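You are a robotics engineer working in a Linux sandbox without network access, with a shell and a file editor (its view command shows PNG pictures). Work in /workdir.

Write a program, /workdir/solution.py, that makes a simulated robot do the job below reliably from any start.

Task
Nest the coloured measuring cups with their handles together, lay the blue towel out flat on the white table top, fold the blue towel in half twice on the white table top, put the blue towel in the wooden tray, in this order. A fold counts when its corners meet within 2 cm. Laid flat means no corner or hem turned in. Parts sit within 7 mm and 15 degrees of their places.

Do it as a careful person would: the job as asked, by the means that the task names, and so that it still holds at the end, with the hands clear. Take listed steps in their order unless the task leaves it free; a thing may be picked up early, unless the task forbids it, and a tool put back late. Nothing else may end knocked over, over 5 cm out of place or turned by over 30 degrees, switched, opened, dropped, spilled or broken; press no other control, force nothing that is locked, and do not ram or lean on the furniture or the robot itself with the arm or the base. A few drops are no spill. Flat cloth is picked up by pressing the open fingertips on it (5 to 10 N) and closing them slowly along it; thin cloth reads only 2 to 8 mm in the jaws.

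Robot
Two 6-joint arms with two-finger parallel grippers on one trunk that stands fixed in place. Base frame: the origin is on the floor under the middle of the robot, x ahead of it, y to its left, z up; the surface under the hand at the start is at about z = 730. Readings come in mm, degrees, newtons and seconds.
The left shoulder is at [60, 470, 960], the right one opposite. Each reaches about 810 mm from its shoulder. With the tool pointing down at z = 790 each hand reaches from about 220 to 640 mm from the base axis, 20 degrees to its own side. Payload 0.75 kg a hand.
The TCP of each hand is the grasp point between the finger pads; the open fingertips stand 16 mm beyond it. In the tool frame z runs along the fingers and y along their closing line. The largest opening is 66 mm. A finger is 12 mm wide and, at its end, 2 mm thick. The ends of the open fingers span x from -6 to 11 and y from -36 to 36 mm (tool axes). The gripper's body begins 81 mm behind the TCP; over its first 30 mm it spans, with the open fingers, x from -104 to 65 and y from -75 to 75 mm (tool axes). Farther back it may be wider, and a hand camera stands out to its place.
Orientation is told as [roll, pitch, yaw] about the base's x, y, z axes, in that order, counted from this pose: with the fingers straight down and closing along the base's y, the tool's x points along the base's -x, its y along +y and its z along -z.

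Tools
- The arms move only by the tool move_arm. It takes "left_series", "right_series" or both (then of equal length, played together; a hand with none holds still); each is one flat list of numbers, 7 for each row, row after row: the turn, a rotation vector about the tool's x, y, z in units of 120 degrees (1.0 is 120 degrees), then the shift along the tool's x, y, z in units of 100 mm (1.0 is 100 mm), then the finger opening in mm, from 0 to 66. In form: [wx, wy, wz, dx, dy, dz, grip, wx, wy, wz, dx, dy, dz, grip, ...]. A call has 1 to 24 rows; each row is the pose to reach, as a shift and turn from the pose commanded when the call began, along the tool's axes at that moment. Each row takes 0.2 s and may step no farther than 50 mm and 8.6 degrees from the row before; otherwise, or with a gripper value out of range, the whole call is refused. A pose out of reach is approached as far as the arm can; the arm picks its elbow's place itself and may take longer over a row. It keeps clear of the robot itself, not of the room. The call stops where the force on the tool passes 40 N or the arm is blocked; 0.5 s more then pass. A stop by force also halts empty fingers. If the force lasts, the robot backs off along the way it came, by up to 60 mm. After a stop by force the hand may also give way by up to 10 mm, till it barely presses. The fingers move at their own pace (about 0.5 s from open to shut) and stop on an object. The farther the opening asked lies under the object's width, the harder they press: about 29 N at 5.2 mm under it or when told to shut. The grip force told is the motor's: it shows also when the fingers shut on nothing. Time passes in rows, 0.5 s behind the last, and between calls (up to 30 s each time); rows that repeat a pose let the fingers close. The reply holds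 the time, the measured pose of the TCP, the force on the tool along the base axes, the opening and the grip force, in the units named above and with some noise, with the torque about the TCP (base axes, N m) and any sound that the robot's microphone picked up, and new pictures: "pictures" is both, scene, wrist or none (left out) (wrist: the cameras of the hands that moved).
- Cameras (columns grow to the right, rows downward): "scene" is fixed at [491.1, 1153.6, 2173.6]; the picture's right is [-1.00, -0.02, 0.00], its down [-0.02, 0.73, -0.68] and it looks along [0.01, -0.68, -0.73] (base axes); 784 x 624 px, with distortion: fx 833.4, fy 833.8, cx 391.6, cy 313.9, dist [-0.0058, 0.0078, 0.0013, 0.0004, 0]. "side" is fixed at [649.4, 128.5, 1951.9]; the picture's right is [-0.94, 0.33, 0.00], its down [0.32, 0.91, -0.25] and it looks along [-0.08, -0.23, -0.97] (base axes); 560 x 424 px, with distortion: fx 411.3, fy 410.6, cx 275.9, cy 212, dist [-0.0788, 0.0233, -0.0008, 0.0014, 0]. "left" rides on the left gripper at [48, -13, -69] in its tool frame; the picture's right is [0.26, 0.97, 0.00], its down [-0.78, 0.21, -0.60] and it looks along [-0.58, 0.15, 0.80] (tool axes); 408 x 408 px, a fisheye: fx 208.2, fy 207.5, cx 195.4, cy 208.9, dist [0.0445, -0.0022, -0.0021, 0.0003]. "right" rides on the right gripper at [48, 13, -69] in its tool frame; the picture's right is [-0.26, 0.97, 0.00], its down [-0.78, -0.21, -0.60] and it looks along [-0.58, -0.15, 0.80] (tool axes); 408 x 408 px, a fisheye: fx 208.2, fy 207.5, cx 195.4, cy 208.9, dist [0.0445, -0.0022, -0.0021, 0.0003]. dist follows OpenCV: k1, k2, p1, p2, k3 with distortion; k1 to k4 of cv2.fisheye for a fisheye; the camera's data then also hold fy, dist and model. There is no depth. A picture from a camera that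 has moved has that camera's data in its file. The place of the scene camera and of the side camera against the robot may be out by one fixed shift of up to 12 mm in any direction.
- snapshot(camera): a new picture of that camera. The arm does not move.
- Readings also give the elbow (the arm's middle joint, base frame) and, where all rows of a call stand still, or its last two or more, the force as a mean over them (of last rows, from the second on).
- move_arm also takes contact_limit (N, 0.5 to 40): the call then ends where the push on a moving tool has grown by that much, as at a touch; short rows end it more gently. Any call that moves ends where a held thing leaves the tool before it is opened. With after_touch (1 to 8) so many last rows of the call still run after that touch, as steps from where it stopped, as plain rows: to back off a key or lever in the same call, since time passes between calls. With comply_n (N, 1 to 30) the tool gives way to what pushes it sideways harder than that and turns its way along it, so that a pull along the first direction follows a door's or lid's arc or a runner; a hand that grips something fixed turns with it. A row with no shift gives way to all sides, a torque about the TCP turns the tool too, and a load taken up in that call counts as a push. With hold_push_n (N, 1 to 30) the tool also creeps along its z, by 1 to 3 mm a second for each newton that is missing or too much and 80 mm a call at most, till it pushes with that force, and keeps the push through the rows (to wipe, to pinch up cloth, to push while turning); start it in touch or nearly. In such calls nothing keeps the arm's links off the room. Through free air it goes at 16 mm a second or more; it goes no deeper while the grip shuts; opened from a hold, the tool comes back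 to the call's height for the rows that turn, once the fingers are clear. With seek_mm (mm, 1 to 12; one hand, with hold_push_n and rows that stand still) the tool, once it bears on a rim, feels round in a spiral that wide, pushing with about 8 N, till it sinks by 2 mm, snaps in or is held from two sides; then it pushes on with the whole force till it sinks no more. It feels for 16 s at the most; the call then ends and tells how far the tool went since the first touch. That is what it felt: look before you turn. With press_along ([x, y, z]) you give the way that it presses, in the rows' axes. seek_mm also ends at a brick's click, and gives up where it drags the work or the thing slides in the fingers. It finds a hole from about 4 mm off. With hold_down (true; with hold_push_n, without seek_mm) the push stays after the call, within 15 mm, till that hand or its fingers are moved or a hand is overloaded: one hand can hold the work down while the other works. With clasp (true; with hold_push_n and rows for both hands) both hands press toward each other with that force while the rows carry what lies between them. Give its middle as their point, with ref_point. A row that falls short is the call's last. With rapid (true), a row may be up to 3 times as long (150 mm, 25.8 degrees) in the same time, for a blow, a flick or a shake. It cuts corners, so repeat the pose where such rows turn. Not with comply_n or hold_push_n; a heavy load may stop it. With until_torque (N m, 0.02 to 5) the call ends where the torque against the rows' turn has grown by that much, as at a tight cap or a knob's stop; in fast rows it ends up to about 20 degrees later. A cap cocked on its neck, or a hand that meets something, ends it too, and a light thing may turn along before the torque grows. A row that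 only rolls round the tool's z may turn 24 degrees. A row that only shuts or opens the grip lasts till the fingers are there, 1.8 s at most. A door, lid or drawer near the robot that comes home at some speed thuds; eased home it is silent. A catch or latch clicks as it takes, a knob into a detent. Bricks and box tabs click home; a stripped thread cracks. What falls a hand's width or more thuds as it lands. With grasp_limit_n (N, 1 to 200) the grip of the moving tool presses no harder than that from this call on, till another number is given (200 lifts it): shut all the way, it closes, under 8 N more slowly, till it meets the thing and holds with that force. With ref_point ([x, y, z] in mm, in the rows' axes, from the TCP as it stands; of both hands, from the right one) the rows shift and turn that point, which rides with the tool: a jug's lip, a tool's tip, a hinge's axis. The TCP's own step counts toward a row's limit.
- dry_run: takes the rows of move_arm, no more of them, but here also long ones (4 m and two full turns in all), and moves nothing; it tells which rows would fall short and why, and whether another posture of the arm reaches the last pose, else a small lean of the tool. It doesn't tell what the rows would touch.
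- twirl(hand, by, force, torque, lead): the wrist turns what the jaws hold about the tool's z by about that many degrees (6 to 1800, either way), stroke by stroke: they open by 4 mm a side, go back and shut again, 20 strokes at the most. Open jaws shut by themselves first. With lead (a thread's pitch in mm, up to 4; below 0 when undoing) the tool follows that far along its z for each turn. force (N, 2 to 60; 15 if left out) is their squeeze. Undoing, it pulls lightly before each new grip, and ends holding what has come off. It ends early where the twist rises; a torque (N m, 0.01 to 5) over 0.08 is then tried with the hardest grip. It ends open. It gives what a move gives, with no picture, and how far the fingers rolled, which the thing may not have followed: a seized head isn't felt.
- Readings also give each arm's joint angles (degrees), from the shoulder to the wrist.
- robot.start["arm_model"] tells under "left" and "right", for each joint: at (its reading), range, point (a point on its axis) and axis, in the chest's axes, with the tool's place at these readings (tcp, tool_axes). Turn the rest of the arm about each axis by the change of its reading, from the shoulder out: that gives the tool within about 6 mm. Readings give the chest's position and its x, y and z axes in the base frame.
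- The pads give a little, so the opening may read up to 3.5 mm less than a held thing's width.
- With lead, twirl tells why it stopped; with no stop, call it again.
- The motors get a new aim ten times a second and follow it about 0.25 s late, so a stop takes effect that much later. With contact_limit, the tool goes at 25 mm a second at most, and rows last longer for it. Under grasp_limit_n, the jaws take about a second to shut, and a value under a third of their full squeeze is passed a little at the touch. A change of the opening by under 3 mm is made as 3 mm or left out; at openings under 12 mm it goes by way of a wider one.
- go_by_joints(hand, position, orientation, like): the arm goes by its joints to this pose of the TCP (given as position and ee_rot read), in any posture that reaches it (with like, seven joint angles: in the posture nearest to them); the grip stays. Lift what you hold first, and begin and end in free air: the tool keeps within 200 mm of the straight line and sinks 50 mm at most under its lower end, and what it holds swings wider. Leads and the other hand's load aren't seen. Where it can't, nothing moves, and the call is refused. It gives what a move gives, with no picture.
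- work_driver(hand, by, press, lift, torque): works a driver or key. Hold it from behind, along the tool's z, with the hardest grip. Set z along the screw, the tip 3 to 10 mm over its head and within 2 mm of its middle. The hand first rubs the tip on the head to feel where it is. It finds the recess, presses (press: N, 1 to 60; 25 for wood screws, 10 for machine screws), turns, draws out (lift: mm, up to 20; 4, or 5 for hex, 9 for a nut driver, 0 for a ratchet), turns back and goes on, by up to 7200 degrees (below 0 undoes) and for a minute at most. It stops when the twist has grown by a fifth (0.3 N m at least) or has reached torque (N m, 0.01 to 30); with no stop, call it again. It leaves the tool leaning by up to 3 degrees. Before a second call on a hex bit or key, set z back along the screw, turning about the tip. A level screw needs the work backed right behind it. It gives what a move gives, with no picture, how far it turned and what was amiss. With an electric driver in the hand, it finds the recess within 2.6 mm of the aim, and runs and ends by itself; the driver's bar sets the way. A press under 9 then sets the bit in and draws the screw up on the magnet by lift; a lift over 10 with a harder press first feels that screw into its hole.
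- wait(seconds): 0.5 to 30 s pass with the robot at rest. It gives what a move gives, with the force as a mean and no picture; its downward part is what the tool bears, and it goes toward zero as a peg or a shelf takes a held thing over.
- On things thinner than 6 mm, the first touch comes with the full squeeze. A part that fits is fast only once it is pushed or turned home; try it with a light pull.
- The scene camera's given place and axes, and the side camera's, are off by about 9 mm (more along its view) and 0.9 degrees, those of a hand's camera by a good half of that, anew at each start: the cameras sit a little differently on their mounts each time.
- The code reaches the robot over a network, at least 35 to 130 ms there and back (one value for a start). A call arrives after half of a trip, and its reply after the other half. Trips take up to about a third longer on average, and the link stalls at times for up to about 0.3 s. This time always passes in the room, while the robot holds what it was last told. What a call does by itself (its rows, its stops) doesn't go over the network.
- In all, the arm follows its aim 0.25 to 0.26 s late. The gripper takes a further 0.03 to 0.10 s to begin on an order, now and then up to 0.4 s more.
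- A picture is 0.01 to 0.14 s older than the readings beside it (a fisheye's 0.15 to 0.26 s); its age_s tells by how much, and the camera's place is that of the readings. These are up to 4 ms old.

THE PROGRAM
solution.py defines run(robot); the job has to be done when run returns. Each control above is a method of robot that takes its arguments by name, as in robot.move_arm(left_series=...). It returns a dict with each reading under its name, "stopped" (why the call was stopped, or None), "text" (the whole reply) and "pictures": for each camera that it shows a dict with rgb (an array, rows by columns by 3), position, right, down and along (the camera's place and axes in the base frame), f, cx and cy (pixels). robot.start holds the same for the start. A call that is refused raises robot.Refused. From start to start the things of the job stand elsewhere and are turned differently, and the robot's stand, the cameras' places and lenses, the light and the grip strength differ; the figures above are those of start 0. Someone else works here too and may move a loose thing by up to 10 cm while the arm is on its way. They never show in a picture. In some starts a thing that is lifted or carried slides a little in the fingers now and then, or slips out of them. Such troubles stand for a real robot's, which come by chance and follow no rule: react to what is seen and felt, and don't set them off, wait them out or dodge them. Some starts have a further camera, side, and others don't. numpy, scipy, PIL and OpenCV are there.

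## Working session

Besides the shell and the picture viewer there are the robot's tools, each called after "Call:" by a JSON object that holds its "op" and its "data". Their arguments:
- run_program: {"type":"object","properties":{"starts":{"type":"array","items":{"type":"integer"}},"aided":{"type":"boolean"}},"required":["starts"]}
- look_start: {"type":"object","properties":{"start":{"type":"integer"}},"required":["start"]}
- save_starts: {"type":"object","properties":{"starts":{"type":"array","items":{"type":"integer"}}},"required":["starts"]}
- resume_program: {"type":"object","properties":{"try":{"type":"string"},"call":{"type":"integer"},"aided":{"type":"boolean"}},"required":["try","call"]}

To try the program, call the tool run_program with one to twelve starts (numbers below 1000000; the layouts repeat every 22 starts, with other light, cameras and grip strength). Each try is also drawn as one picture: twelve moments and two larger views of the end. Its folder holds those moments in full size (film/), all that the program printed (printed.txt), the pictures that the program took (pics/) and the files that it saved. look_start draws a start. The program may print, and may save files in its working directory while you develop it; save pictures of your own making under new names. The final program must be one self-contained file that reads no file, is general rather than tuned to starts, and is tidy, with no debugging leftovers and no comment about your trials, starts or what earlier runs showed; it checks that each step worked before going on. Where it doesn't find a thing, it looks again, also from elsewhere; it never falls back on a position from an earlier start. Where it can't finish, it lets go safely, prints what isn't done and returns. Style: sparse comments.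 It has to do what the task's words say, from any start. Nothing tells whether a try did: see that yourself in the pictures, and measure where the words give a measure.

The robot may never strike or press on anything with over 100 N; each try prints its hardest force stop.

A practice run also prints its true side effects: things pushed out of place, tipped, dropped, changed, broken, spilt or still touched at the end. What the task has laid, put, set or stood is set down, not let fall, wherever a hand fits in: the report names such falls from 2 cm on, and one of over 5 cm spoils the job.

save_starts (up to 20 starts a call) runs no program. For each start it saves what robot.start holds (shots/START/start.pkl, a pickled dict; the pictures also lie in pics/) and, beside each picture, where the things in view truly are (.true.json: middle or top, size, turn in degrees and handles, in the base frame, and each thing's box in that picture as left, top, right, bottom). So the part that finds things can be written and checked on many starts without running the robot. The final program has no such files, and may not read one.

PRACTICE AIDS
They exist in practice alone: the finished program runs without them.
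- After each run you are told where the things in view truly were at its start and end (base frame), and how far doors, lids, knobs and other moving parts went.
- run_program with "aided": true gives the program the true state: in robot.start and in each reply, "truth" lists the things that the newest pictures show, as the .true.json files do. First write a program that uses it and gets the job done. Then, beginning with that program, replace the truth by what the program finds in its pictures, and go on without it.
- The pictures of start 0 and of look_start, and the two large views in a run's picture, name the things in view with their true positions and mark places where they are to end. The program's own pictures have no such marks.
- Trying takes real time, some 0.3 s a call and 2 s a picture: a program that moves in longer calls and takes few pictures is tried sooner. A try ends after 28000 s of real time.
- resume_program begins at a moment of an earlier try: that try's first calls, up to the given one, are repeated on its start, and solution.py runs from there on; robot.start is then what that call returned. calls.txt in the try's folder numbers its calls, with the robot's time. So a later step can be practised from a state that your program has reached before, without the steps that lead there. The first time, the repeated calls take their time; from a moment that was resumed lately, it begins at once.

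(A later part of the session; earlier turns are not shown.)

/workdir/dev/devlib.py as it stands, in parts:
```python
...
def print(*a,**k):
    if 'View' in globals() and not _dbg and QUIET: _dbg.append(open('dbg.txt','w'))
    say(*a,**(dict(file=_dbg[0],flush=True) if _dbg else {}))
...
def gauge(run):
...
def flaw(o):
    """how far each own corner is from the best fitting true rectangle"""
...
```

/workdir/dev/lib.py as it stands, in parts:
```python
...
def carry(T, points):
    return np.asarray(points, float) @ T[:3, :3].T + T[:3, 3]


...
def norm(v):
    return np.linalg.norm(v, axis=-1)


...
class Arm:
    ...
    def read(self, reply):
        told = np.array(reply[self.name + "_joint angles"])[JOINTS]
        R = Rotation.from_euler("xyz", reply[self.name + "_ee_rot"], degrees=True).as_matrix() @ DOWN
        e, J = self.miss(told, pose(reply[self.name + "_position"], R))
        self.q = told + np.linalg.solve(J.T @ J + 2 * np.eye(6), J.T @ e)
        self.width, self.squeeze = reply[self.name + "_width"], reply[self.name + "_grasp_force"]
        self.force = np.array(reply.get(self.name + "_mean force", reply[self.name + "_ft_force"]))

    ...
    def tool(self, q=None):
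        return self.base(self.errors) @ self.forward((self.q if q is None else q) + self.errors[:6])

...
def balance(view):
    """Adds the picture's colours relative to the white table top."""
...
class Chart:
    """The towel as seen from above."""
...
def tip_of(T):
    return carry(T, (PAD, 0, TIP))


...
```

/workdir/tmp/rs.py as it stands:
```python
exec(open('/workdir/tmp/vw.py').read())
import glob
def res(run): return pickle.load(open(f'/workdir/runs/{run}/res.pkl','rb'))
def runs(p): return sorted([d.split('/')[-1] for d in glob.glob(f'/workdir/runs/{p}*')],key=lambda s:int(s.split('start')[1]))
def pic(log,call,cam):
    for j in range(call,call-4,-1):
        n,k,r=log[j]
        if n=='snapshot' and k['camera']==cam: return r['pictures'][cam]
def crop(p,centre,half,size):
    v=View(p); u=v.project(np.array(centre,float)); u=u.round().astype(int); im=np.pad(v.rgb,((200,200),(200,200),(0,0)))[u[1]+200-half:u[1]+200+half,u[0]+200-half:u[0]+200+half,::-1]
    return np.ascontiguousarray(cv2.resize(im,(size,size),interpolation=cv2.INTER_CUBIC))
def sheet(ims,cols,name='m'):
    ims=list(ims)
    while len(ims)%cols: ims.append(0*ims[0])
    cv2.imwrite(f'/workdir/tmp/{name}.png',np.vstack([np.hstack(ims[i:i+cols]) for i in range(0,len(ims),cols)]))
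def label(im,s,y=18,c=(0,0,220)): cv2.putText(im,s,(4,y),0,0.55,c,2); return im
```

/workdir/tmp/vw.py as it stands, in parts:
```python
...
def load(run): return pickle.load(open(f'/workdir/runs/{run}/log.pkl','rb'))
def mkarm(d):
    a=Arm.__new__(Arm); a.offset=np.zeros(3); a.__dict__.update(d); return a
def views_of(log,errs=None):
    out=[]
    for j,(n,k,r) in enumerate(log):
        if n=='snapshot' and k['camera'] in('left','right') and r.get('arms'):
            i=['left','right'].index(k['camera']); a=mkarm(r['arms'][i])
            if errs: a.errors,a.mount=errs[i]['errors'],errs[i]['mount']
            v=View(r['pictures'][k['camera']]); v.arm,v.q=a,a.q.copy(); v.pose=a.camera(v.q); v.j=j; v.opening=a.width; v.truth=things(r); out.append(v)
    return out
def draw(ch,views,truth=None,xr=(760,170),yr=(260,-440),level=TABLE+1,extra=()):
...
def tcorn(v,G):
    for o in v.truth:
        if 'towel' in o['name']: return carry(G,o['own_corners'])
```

View /workdir/tmp/m.png

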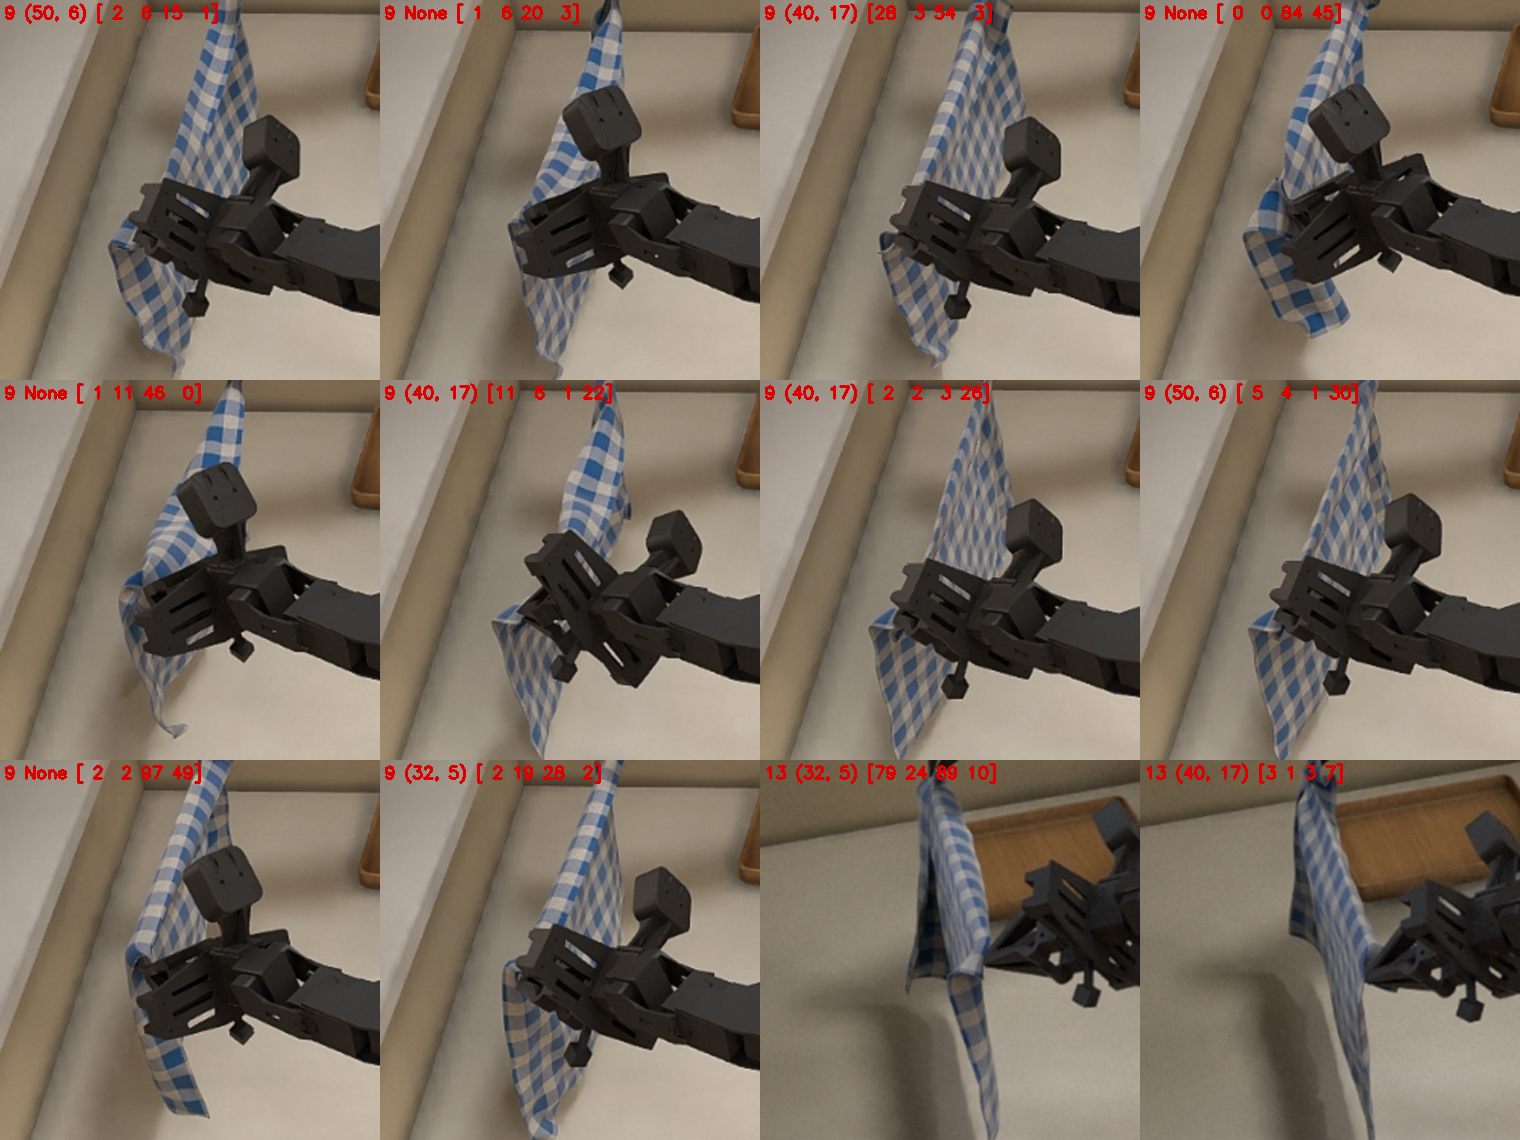

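```bash
cd /workdir && cat > tmp/fc.py <<'E'
exec(open('/workdir/tmp/rs.py').read())
# fc.py which(F/A/all) cols size runs...
ims=[]; which=sys.argv[1]; size=int(sys.argv[3])
for run in sys.argv[4:]:
    R=res(run); log=load(run); G=gauge(run); V=views_of(log)
    for r in R:
        if r['label']=='scan' and r['used'] and (which=='all' or (which[0]=='A')==r['used'][0]) and (len(which)<2 or which=='all' or str(r['used'][1]).startswith(which[1:])):
            vs=[balance(v) for v in [v for v in V if v.j<=r['call']][-4:]]; ch=Chart(vs)
            im=draw(ch,vs,carry(G,r['o']['own_corners']),xr=(660,210),yr=(200,-350)); im=cv2.resize(im,(size,size*450//550),interpolation=cv2.INTER_AREA)
            ims.append(label(im,f"{run[9:]}@{r['call']} {'A' if r['used'][0] else 'F'}{r['used'][1]} {flaw(r['o'])}"))
sheet(ims[:20],int(sys.argv[2]))
E
python3 tmp/fc.py F 4 400 049_start9 049_start18 049_start15
```

```text
(no output)
```

View /workdir/tmp/m.png

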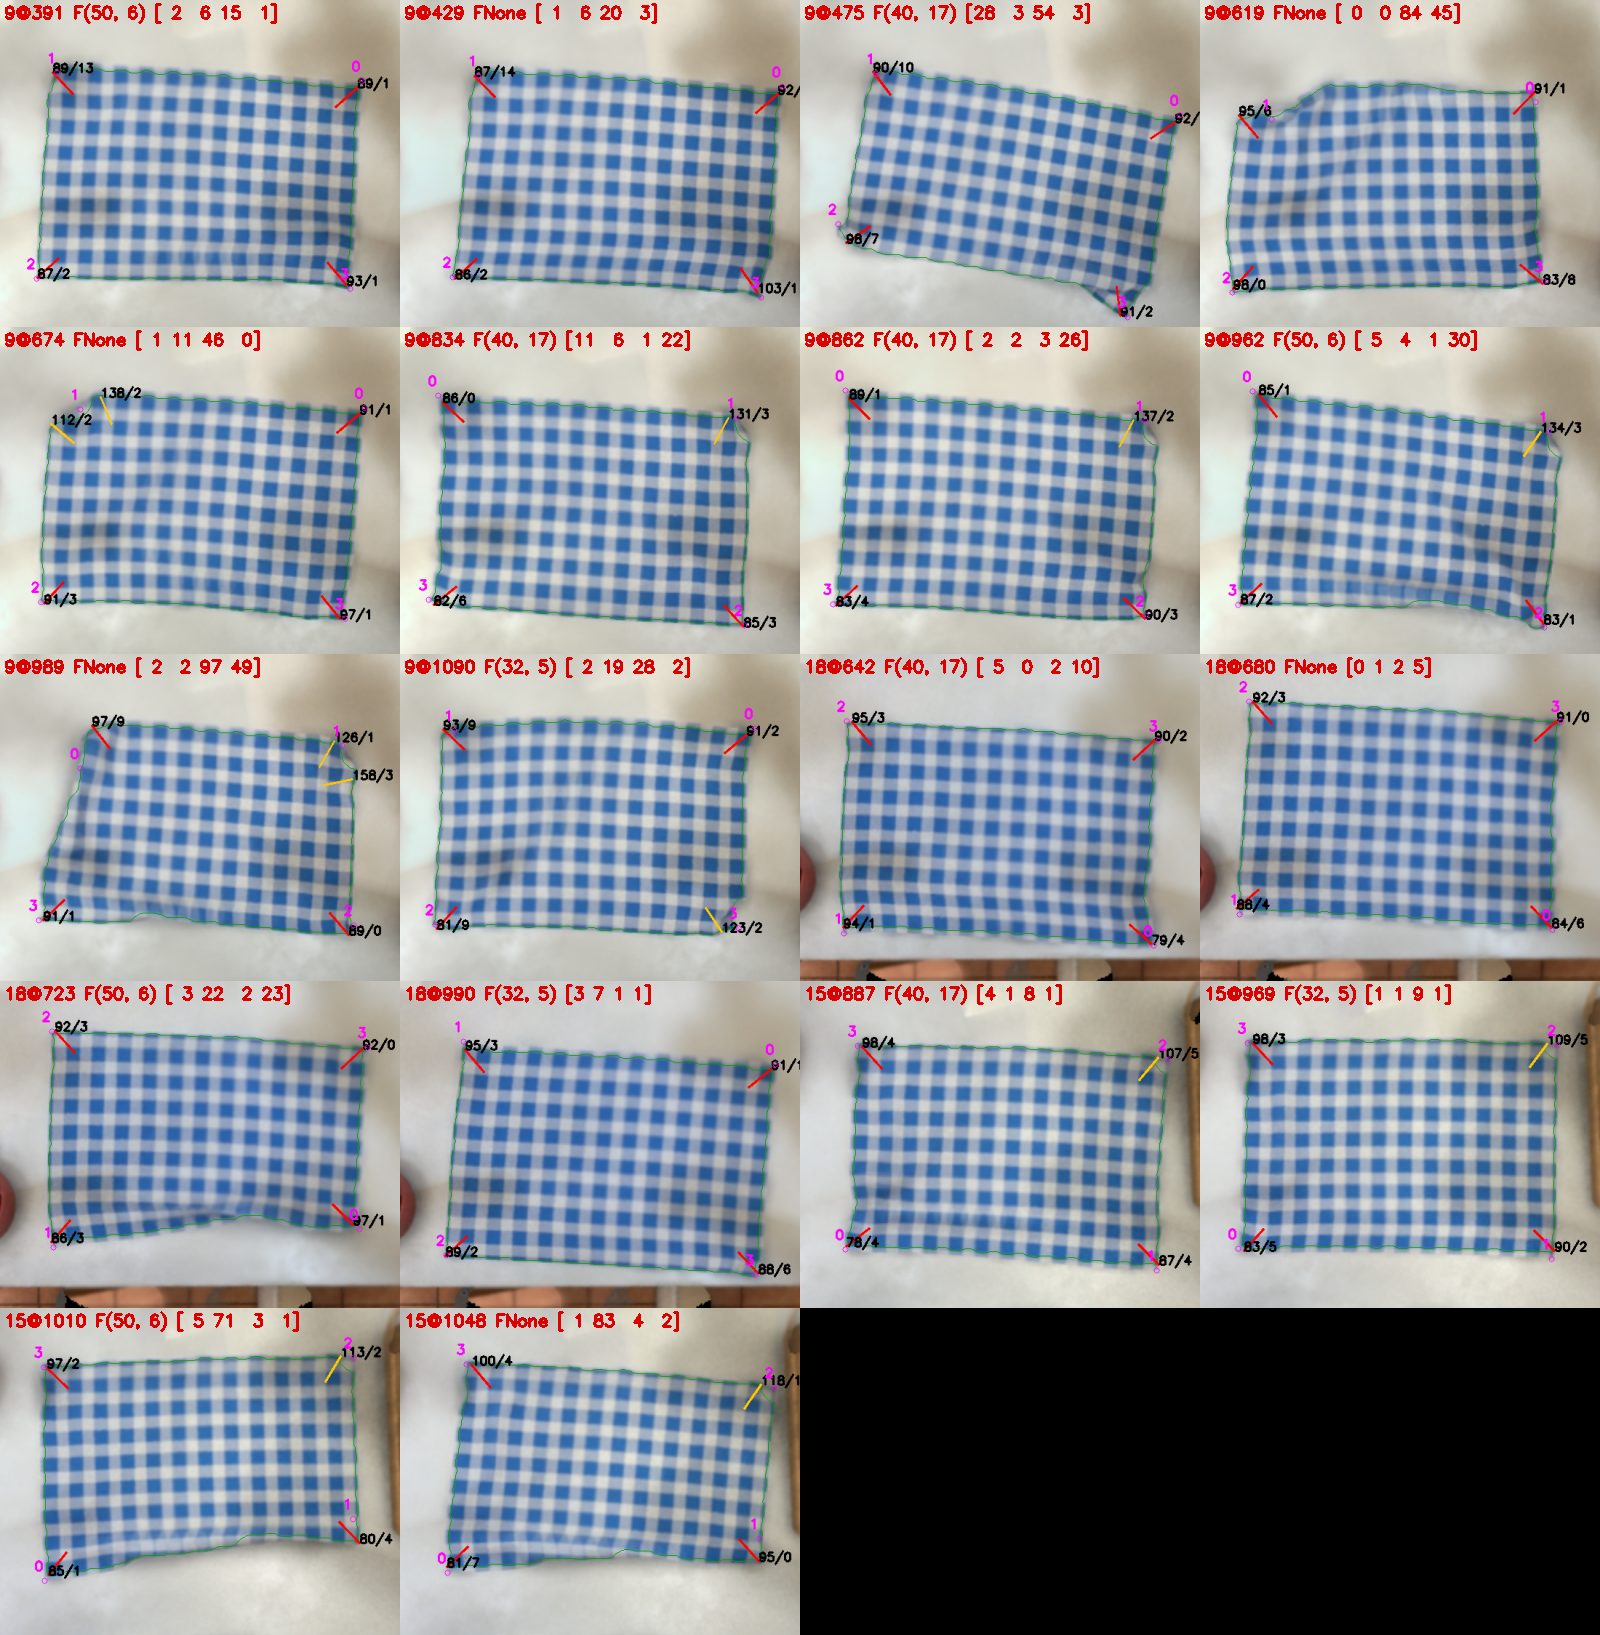

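```bash
cd /workdir && cat > tmp/tr2.py <<'E'
exec(open('/workdir/tmp/rs.py').read())
ims=[]; k=0
for run in runs(sys.argv[1]):
    log=load(run); G=gauge(run); V=views_of(log); R=res(run)
    for a,b in zip(V,V[1:]):
        if a.arm.name==b.arm.name=='left' and b.j-a.j in(3,4) and log[a.j][2]['arms'][1]['grip']==0 and log[a.j][2]['arms'][0]['grip']==66 and tip_of(mkarm(log[a.j][2]['arms'][1]).tool())[1]<-380:
            nxt=next((r for r in R if r['call']>=b.j),None); t=tcorn(b,G); t=tcorn(a,G) if t is None else t
            fail=nxt and nxt['label']=='trouble' and nxt['e']; tip=tip_of(mkarm(log[a.j][2]['arms'][1]).tool())
            prev=[r for r in R if r['call']<a.j and r['label']=='scan'][-1]
            dist=np.sort(norm(t-tip)).round() if t is not None else None
            print(run[9:],a.j,'from',round(prev['share'],2),'corner dists',dist,'max y',None if t is None else t[t[:,1].argmax()].round(),(fail or '')[-14:],round(nxt['share'],2) if nxt and nxt['label']=='scan' else '')
            if fail and 'reach' in fail and len(ims)<15 and (k:=k+1)%2:
                vs=[balance(a),balance(b)]; ims.append(label(cv2.resize(draw(Chart(vs),vs,t,xr=(560,160),yr=(140,-440)),None,fx=.65,fy=.65),f'{run[9:]}@{a.j}'))
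sheet(ims,4)
E
python3 tmp/tr2.py 049
```

```text
2 332 from 0.18 corner dists [ 28. 156. 168. 294.] max y [ 362. -123.  750.] s out of reach 
2 363 from 0.12 corner dists [ 93. 136. 213. 261.] max y [ 387. -168.  731.] s out of reach 
2 414 from 0.22 corner dists [ 29. 184. 239. 341.] max y [397. -82. 739.] ssed the towel 
8 342 from 0.17 corner dists [ 14. 127. 150. 287.] max y [ 333. -134.  735.] ssed the towel 
8 382 from 0.18 corner dists [ 70. 154. 245. 270.] max y [ 401. -163.  731.] s out of reach 
8 413 from 0.19 corner dists [ 35. 155. 164. 256.] max y [ 415. -183.  731.] s out of reach 
8 444 from 0.12 corner dists [ 52. 115. 161. 222.] max y [ 306. -196.  762.] s out of reach 
8 475 from 0.14 corner dists [ 40. 138. 245. 266.] max y [ 328. -158.  731.] s out of reach 
8 508 from 0.17 corner dists [ 43. 134. 227. 251.] max y [ 353. -174.  731.] s out of reach 
8 539 from 0.18 corner dists [ 92. 128. 310. 439.] max y [373.  23. 731.]  0.46
8 586 from 0.46 corner dists [ 35. 161. 334. 387.] max y [432. -36. 752.]  0.56
8 956 from 0.9 corner dists [ 40. 172. 283. 383.] max y [399. -41. 731.]  0.55
8 1027 from 0.6 corner dists [ 87. 163. 180. 351.] max y [385. -68. 735.]  0.55
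9 308 from 0.18 corner dists [ 71. 187. 190. 341.] max y [455. -99. 731.]  0.53
9 752 from 0.73 corner dists [ 19. 174. 294. 465.] max y [328.  50. 731.]  0.58
9 1005 from 0.84 corner dists [ 26. 139. 296. 398.] max y [412. -25. 732.]  0.51
9 1176 from 0.25 corner dists [102. 106. 176. 191.] max y [ 331. -259.  740.] s out of reach 
11 304 from 0.19 corner dists [ 18. 155. 168. 357.] max y [451. -80. 737.] s out of reach 
11 335 from 0.21 corner dists [ 42. 131. 296. 420.] max y [305.   3. 731.] ssed the towel 
11 375 from 0.34 corner dists [ 32. 180. 319. 366.] max y [377. -53. 731.]  0.54
11 447 from 0.38 corner dists [ 37. 119. 318. 425.] max y [381.   8. 736.]  0.34
11 493 from 0.34 corner dists [ 28. 234. 362. 385.] max y [286. -36. 731.]  0.31
11 541 from 0.31 corner dists [ 68. 101. 148. 190.] max y [ 370. -250.  731.] s out of reach 
11 572 from 0.16 corner dists [ 14. 159. 252. 365.] max y [392. -50. 757.]  0.47
11 628 from 0.48 corner dists [ 36. 130. 162. 331.] max y [354. -89. 731.]  0.34
11 674 from 0.34 corner dists [ 12. 140. 174. 348.] max y [368. -67. 742.]  0.35
11 720 from 0.35 corner dists [ 24. 119. 314. 348.] max y [364. -71. 731.]  0.59
12 319 from 0.19 corner dists [ 18. 159. 177. 357.] max y [429. -75. 732.] s out of reach 
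12 350 from 0.21 corner dists [ 43. 137. 248. 366.] max y [284. -57. 731.]  0.35
12 396 from 0.35 corner dists [ 32. 171. 347. 399.] max y [365. -20. 731.]  0.55
12 1030 from 0.89 corner dists [ 15. 150. 322. 411.] max y [462. -27. 731.]  0.55
12 1130 from 0.48 corner dists [ 41. 207. 224. 343.] max y [370. -77. 739.]  
13 331 from 0.18 corner dists [ 43. 122. 133. 312.] max y [ 377. -111.  731.]  0.38
13 381 from 0.38 corner dists [ 38. 173. 358. 399.] max y [371. -20. 731.]  0.49
13 431 from 0.49 corner dists [ 41. 179. 330. 402.] max y [428. -24. 736.]  0.54
13 802 from 0.91 corner dists [ 40. 212. 314. 354.] max y [382. -66. 731.]  0.33
13 850 from 0.33 corner dists [ 84. 120. 327. 373.] max y [289. -45. 740.]  0.38
13 915 from 0.38 corner dists [ 36. 150. 309. 444.] max y [365.  34. 748.]  0.57
13 959 from 0.57 corner dists [ 48. 179. 319. 375.] max y [417. -48. 731.]  0.49
13 1006 from 0.49 corner dists [ 37. 174. 345. 436.] max y [408.  17. 731.]  0.56
14 308 from 0.19 corner dists [ 21. 171. 193. 334.] max y [414. -95. 731.]  0.37
14 353 from 0.37 corner dists [ 30.  93. 155. 164.] max y [ 351. -296.  731.] s out of reach 
14 384 from 0.14 corner dists [ 75. 148. 222. 321.] max y [ 464. -122.  742.] s out of reach 
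14 415 from 0.26 corner dists [ 47. 150. 257. 439.] max y [342.  24. 731.]  0.43
15 370 from 0.18 corner dists [ 15. 182. 197. 331.] max y [345. -91. 731.]  0.4
15 437 from 0.17 corner dists [ 47.  72. 164. 207.] max y [ 406. -240.  733.] s out of reach 
15 470 from 0.15 corner dists [ 68. 148. 259. 272.] max y [ 383. -155.  731.] s out of reach 
15 503 from 0.16 corner dists [ 47.  51. 107. 117.] max y [ 361. -329.  767.] s out of reach 
15 534 from 0.18 corner dists [ 18.  44. 109. 176.] max y [ 296. -245.  772.] s out of reach 
15 567 from 0.14 corner dists [ 23.  75. 196. 305.] max y [ 363. -116.  736.]  0.23
15 613 from 0.23 corner dists [ 52. 125. 209. 215.] max y [ 360. -219.  741.] s out of reach 
15 644 from 0.18 corner dists [ 95. 123. 205. 298.] max y [ 332. -126.  731.]  0.26
15 688 from 0.26 corner dists [ 32. 152. 344. 378.] max y [342. -36. 746.]  0.36
15 735 from 0.36 corner dists [ 23. 118. 255. 373.] max y [321. -42. 741.]  0.35
15 777 from 0.35 corner dists [ 34. 217. 364. 400.] max y [423. -23. 751.]  0.55
18 362 from 0.17 corner dists [ 52. 192. 212. 376.] max y [392. -46. 731.]  0.49
18 408 from 0.49 corner dists [ 16. 124. 153. 280.] max y [ 402. -151.  734.] s out of reach 
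18 439 from 0.19 corner dists [ 68. 172. 264. 290.] max y [ 370. -133.  736.]  0.35
18 487 from 0.35 corner dists [ 59. 122. 309. 320.] max y [ 321. -114.  731.] s out of reach 
18 518 from 0.29 corner dists [ 42. 126. 355. 411.] max y [423. -15. 731.]  0.57
19 389 from 0.2 corner dists [ 82. 194. 260. 348.] max y [335. -72. 733.]  0.54
19 683 from 0.96 corner dists [ 28. 155. 311. 462.] max y [361.  47. 737.]  0.59
19 1138 from 0.3 corner dists [ 24.  35. 245. 343.] max y [348. -73. 735.]  
20 330 from 0.18 corner dists [ 25. 200. 244. 287.] max y [ 380. -140.  731.] s out of reach 
20 361 from 0.19 corner dists [ 93. 178. 258. 304.] max y [ 401. -124.  734.] s out of reach 
20 394 from 0.23 corner dists [ 17. 140. 267. 417.] max y [311.  -0. 731.] ssed the towel 
20 434 from 0.35 corner dists [ 32. 165. 266. 353.] max y [385. -71. 731.]  0.55
20 508 from 0.35 corner dists [ 39. 127. 316. 402.] max y [473. -39. 731.]  0.54
21 311 from 0.19 corner dists [ 56. 225. 252. 345.] max y [309. -75. 731.]  0.42
21 359 from 0.42 corner dists [ 40. 156. 274. 438.] max y [416.  15. 731.]  0.54
21 455 from 0.51 corner dists [ 20. 235. 312. 332.] max y [342. -80. 752.]  0.44
21 499 from 0.44 corner dists [ 41. 159. 346. 429.] max y [365.  13. 732.]  0.41
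21 544 from 0.41 corner dists [ 32. 150. 322. 383.] max y [369. -30. 754.]  towel slipped 
21 596 from 0.4 corner dists [ 83. 182. 225. 252.] max y [ 394. -183.  731.] s out of reach 
21 627 from 0.18 corner dists [ 38. 157. 246. 414.] max y [373.   0. 747.]  0.36
21 673 from 0.36 corner dists [ 48. 146. 310. 333.] max y [404. -94. 731.]  0.41
21 718 from 0.41 corner dists [ 39. 137. 189. 327.] max y [418. -98. 749.] s out of reach 
21 749 from 0.2 corner dists [ 35. 146. 272. 378.] max y [449. -49. 759.]  0.44
21 794 from 0.44 corner dists [ 48. 152. 342. 354.] max y [343. -58. 758.]  0.48
21 840 from 0.48 corner dists [ 41. 141. 354. 404.] max y [384. -16. 731.]  0.39
21 904 from 0.4 corner dists [116. 133. 232. 293.] max y [ 403. -139.  731.] s out of reach 
21 935 from 0.21 corner dists [ 30. 159. 277. 450.] max y [343.  36. 742.]  0.44
21 998 from 0.43 corner dists [ 50. 117. 123. 254.] max y [ 345. -167.  746.] s out of reach 
21 1029 from 0.16 corner dists [ 69. 147. 208. 403.] max y [377. -15. 734.]  
```

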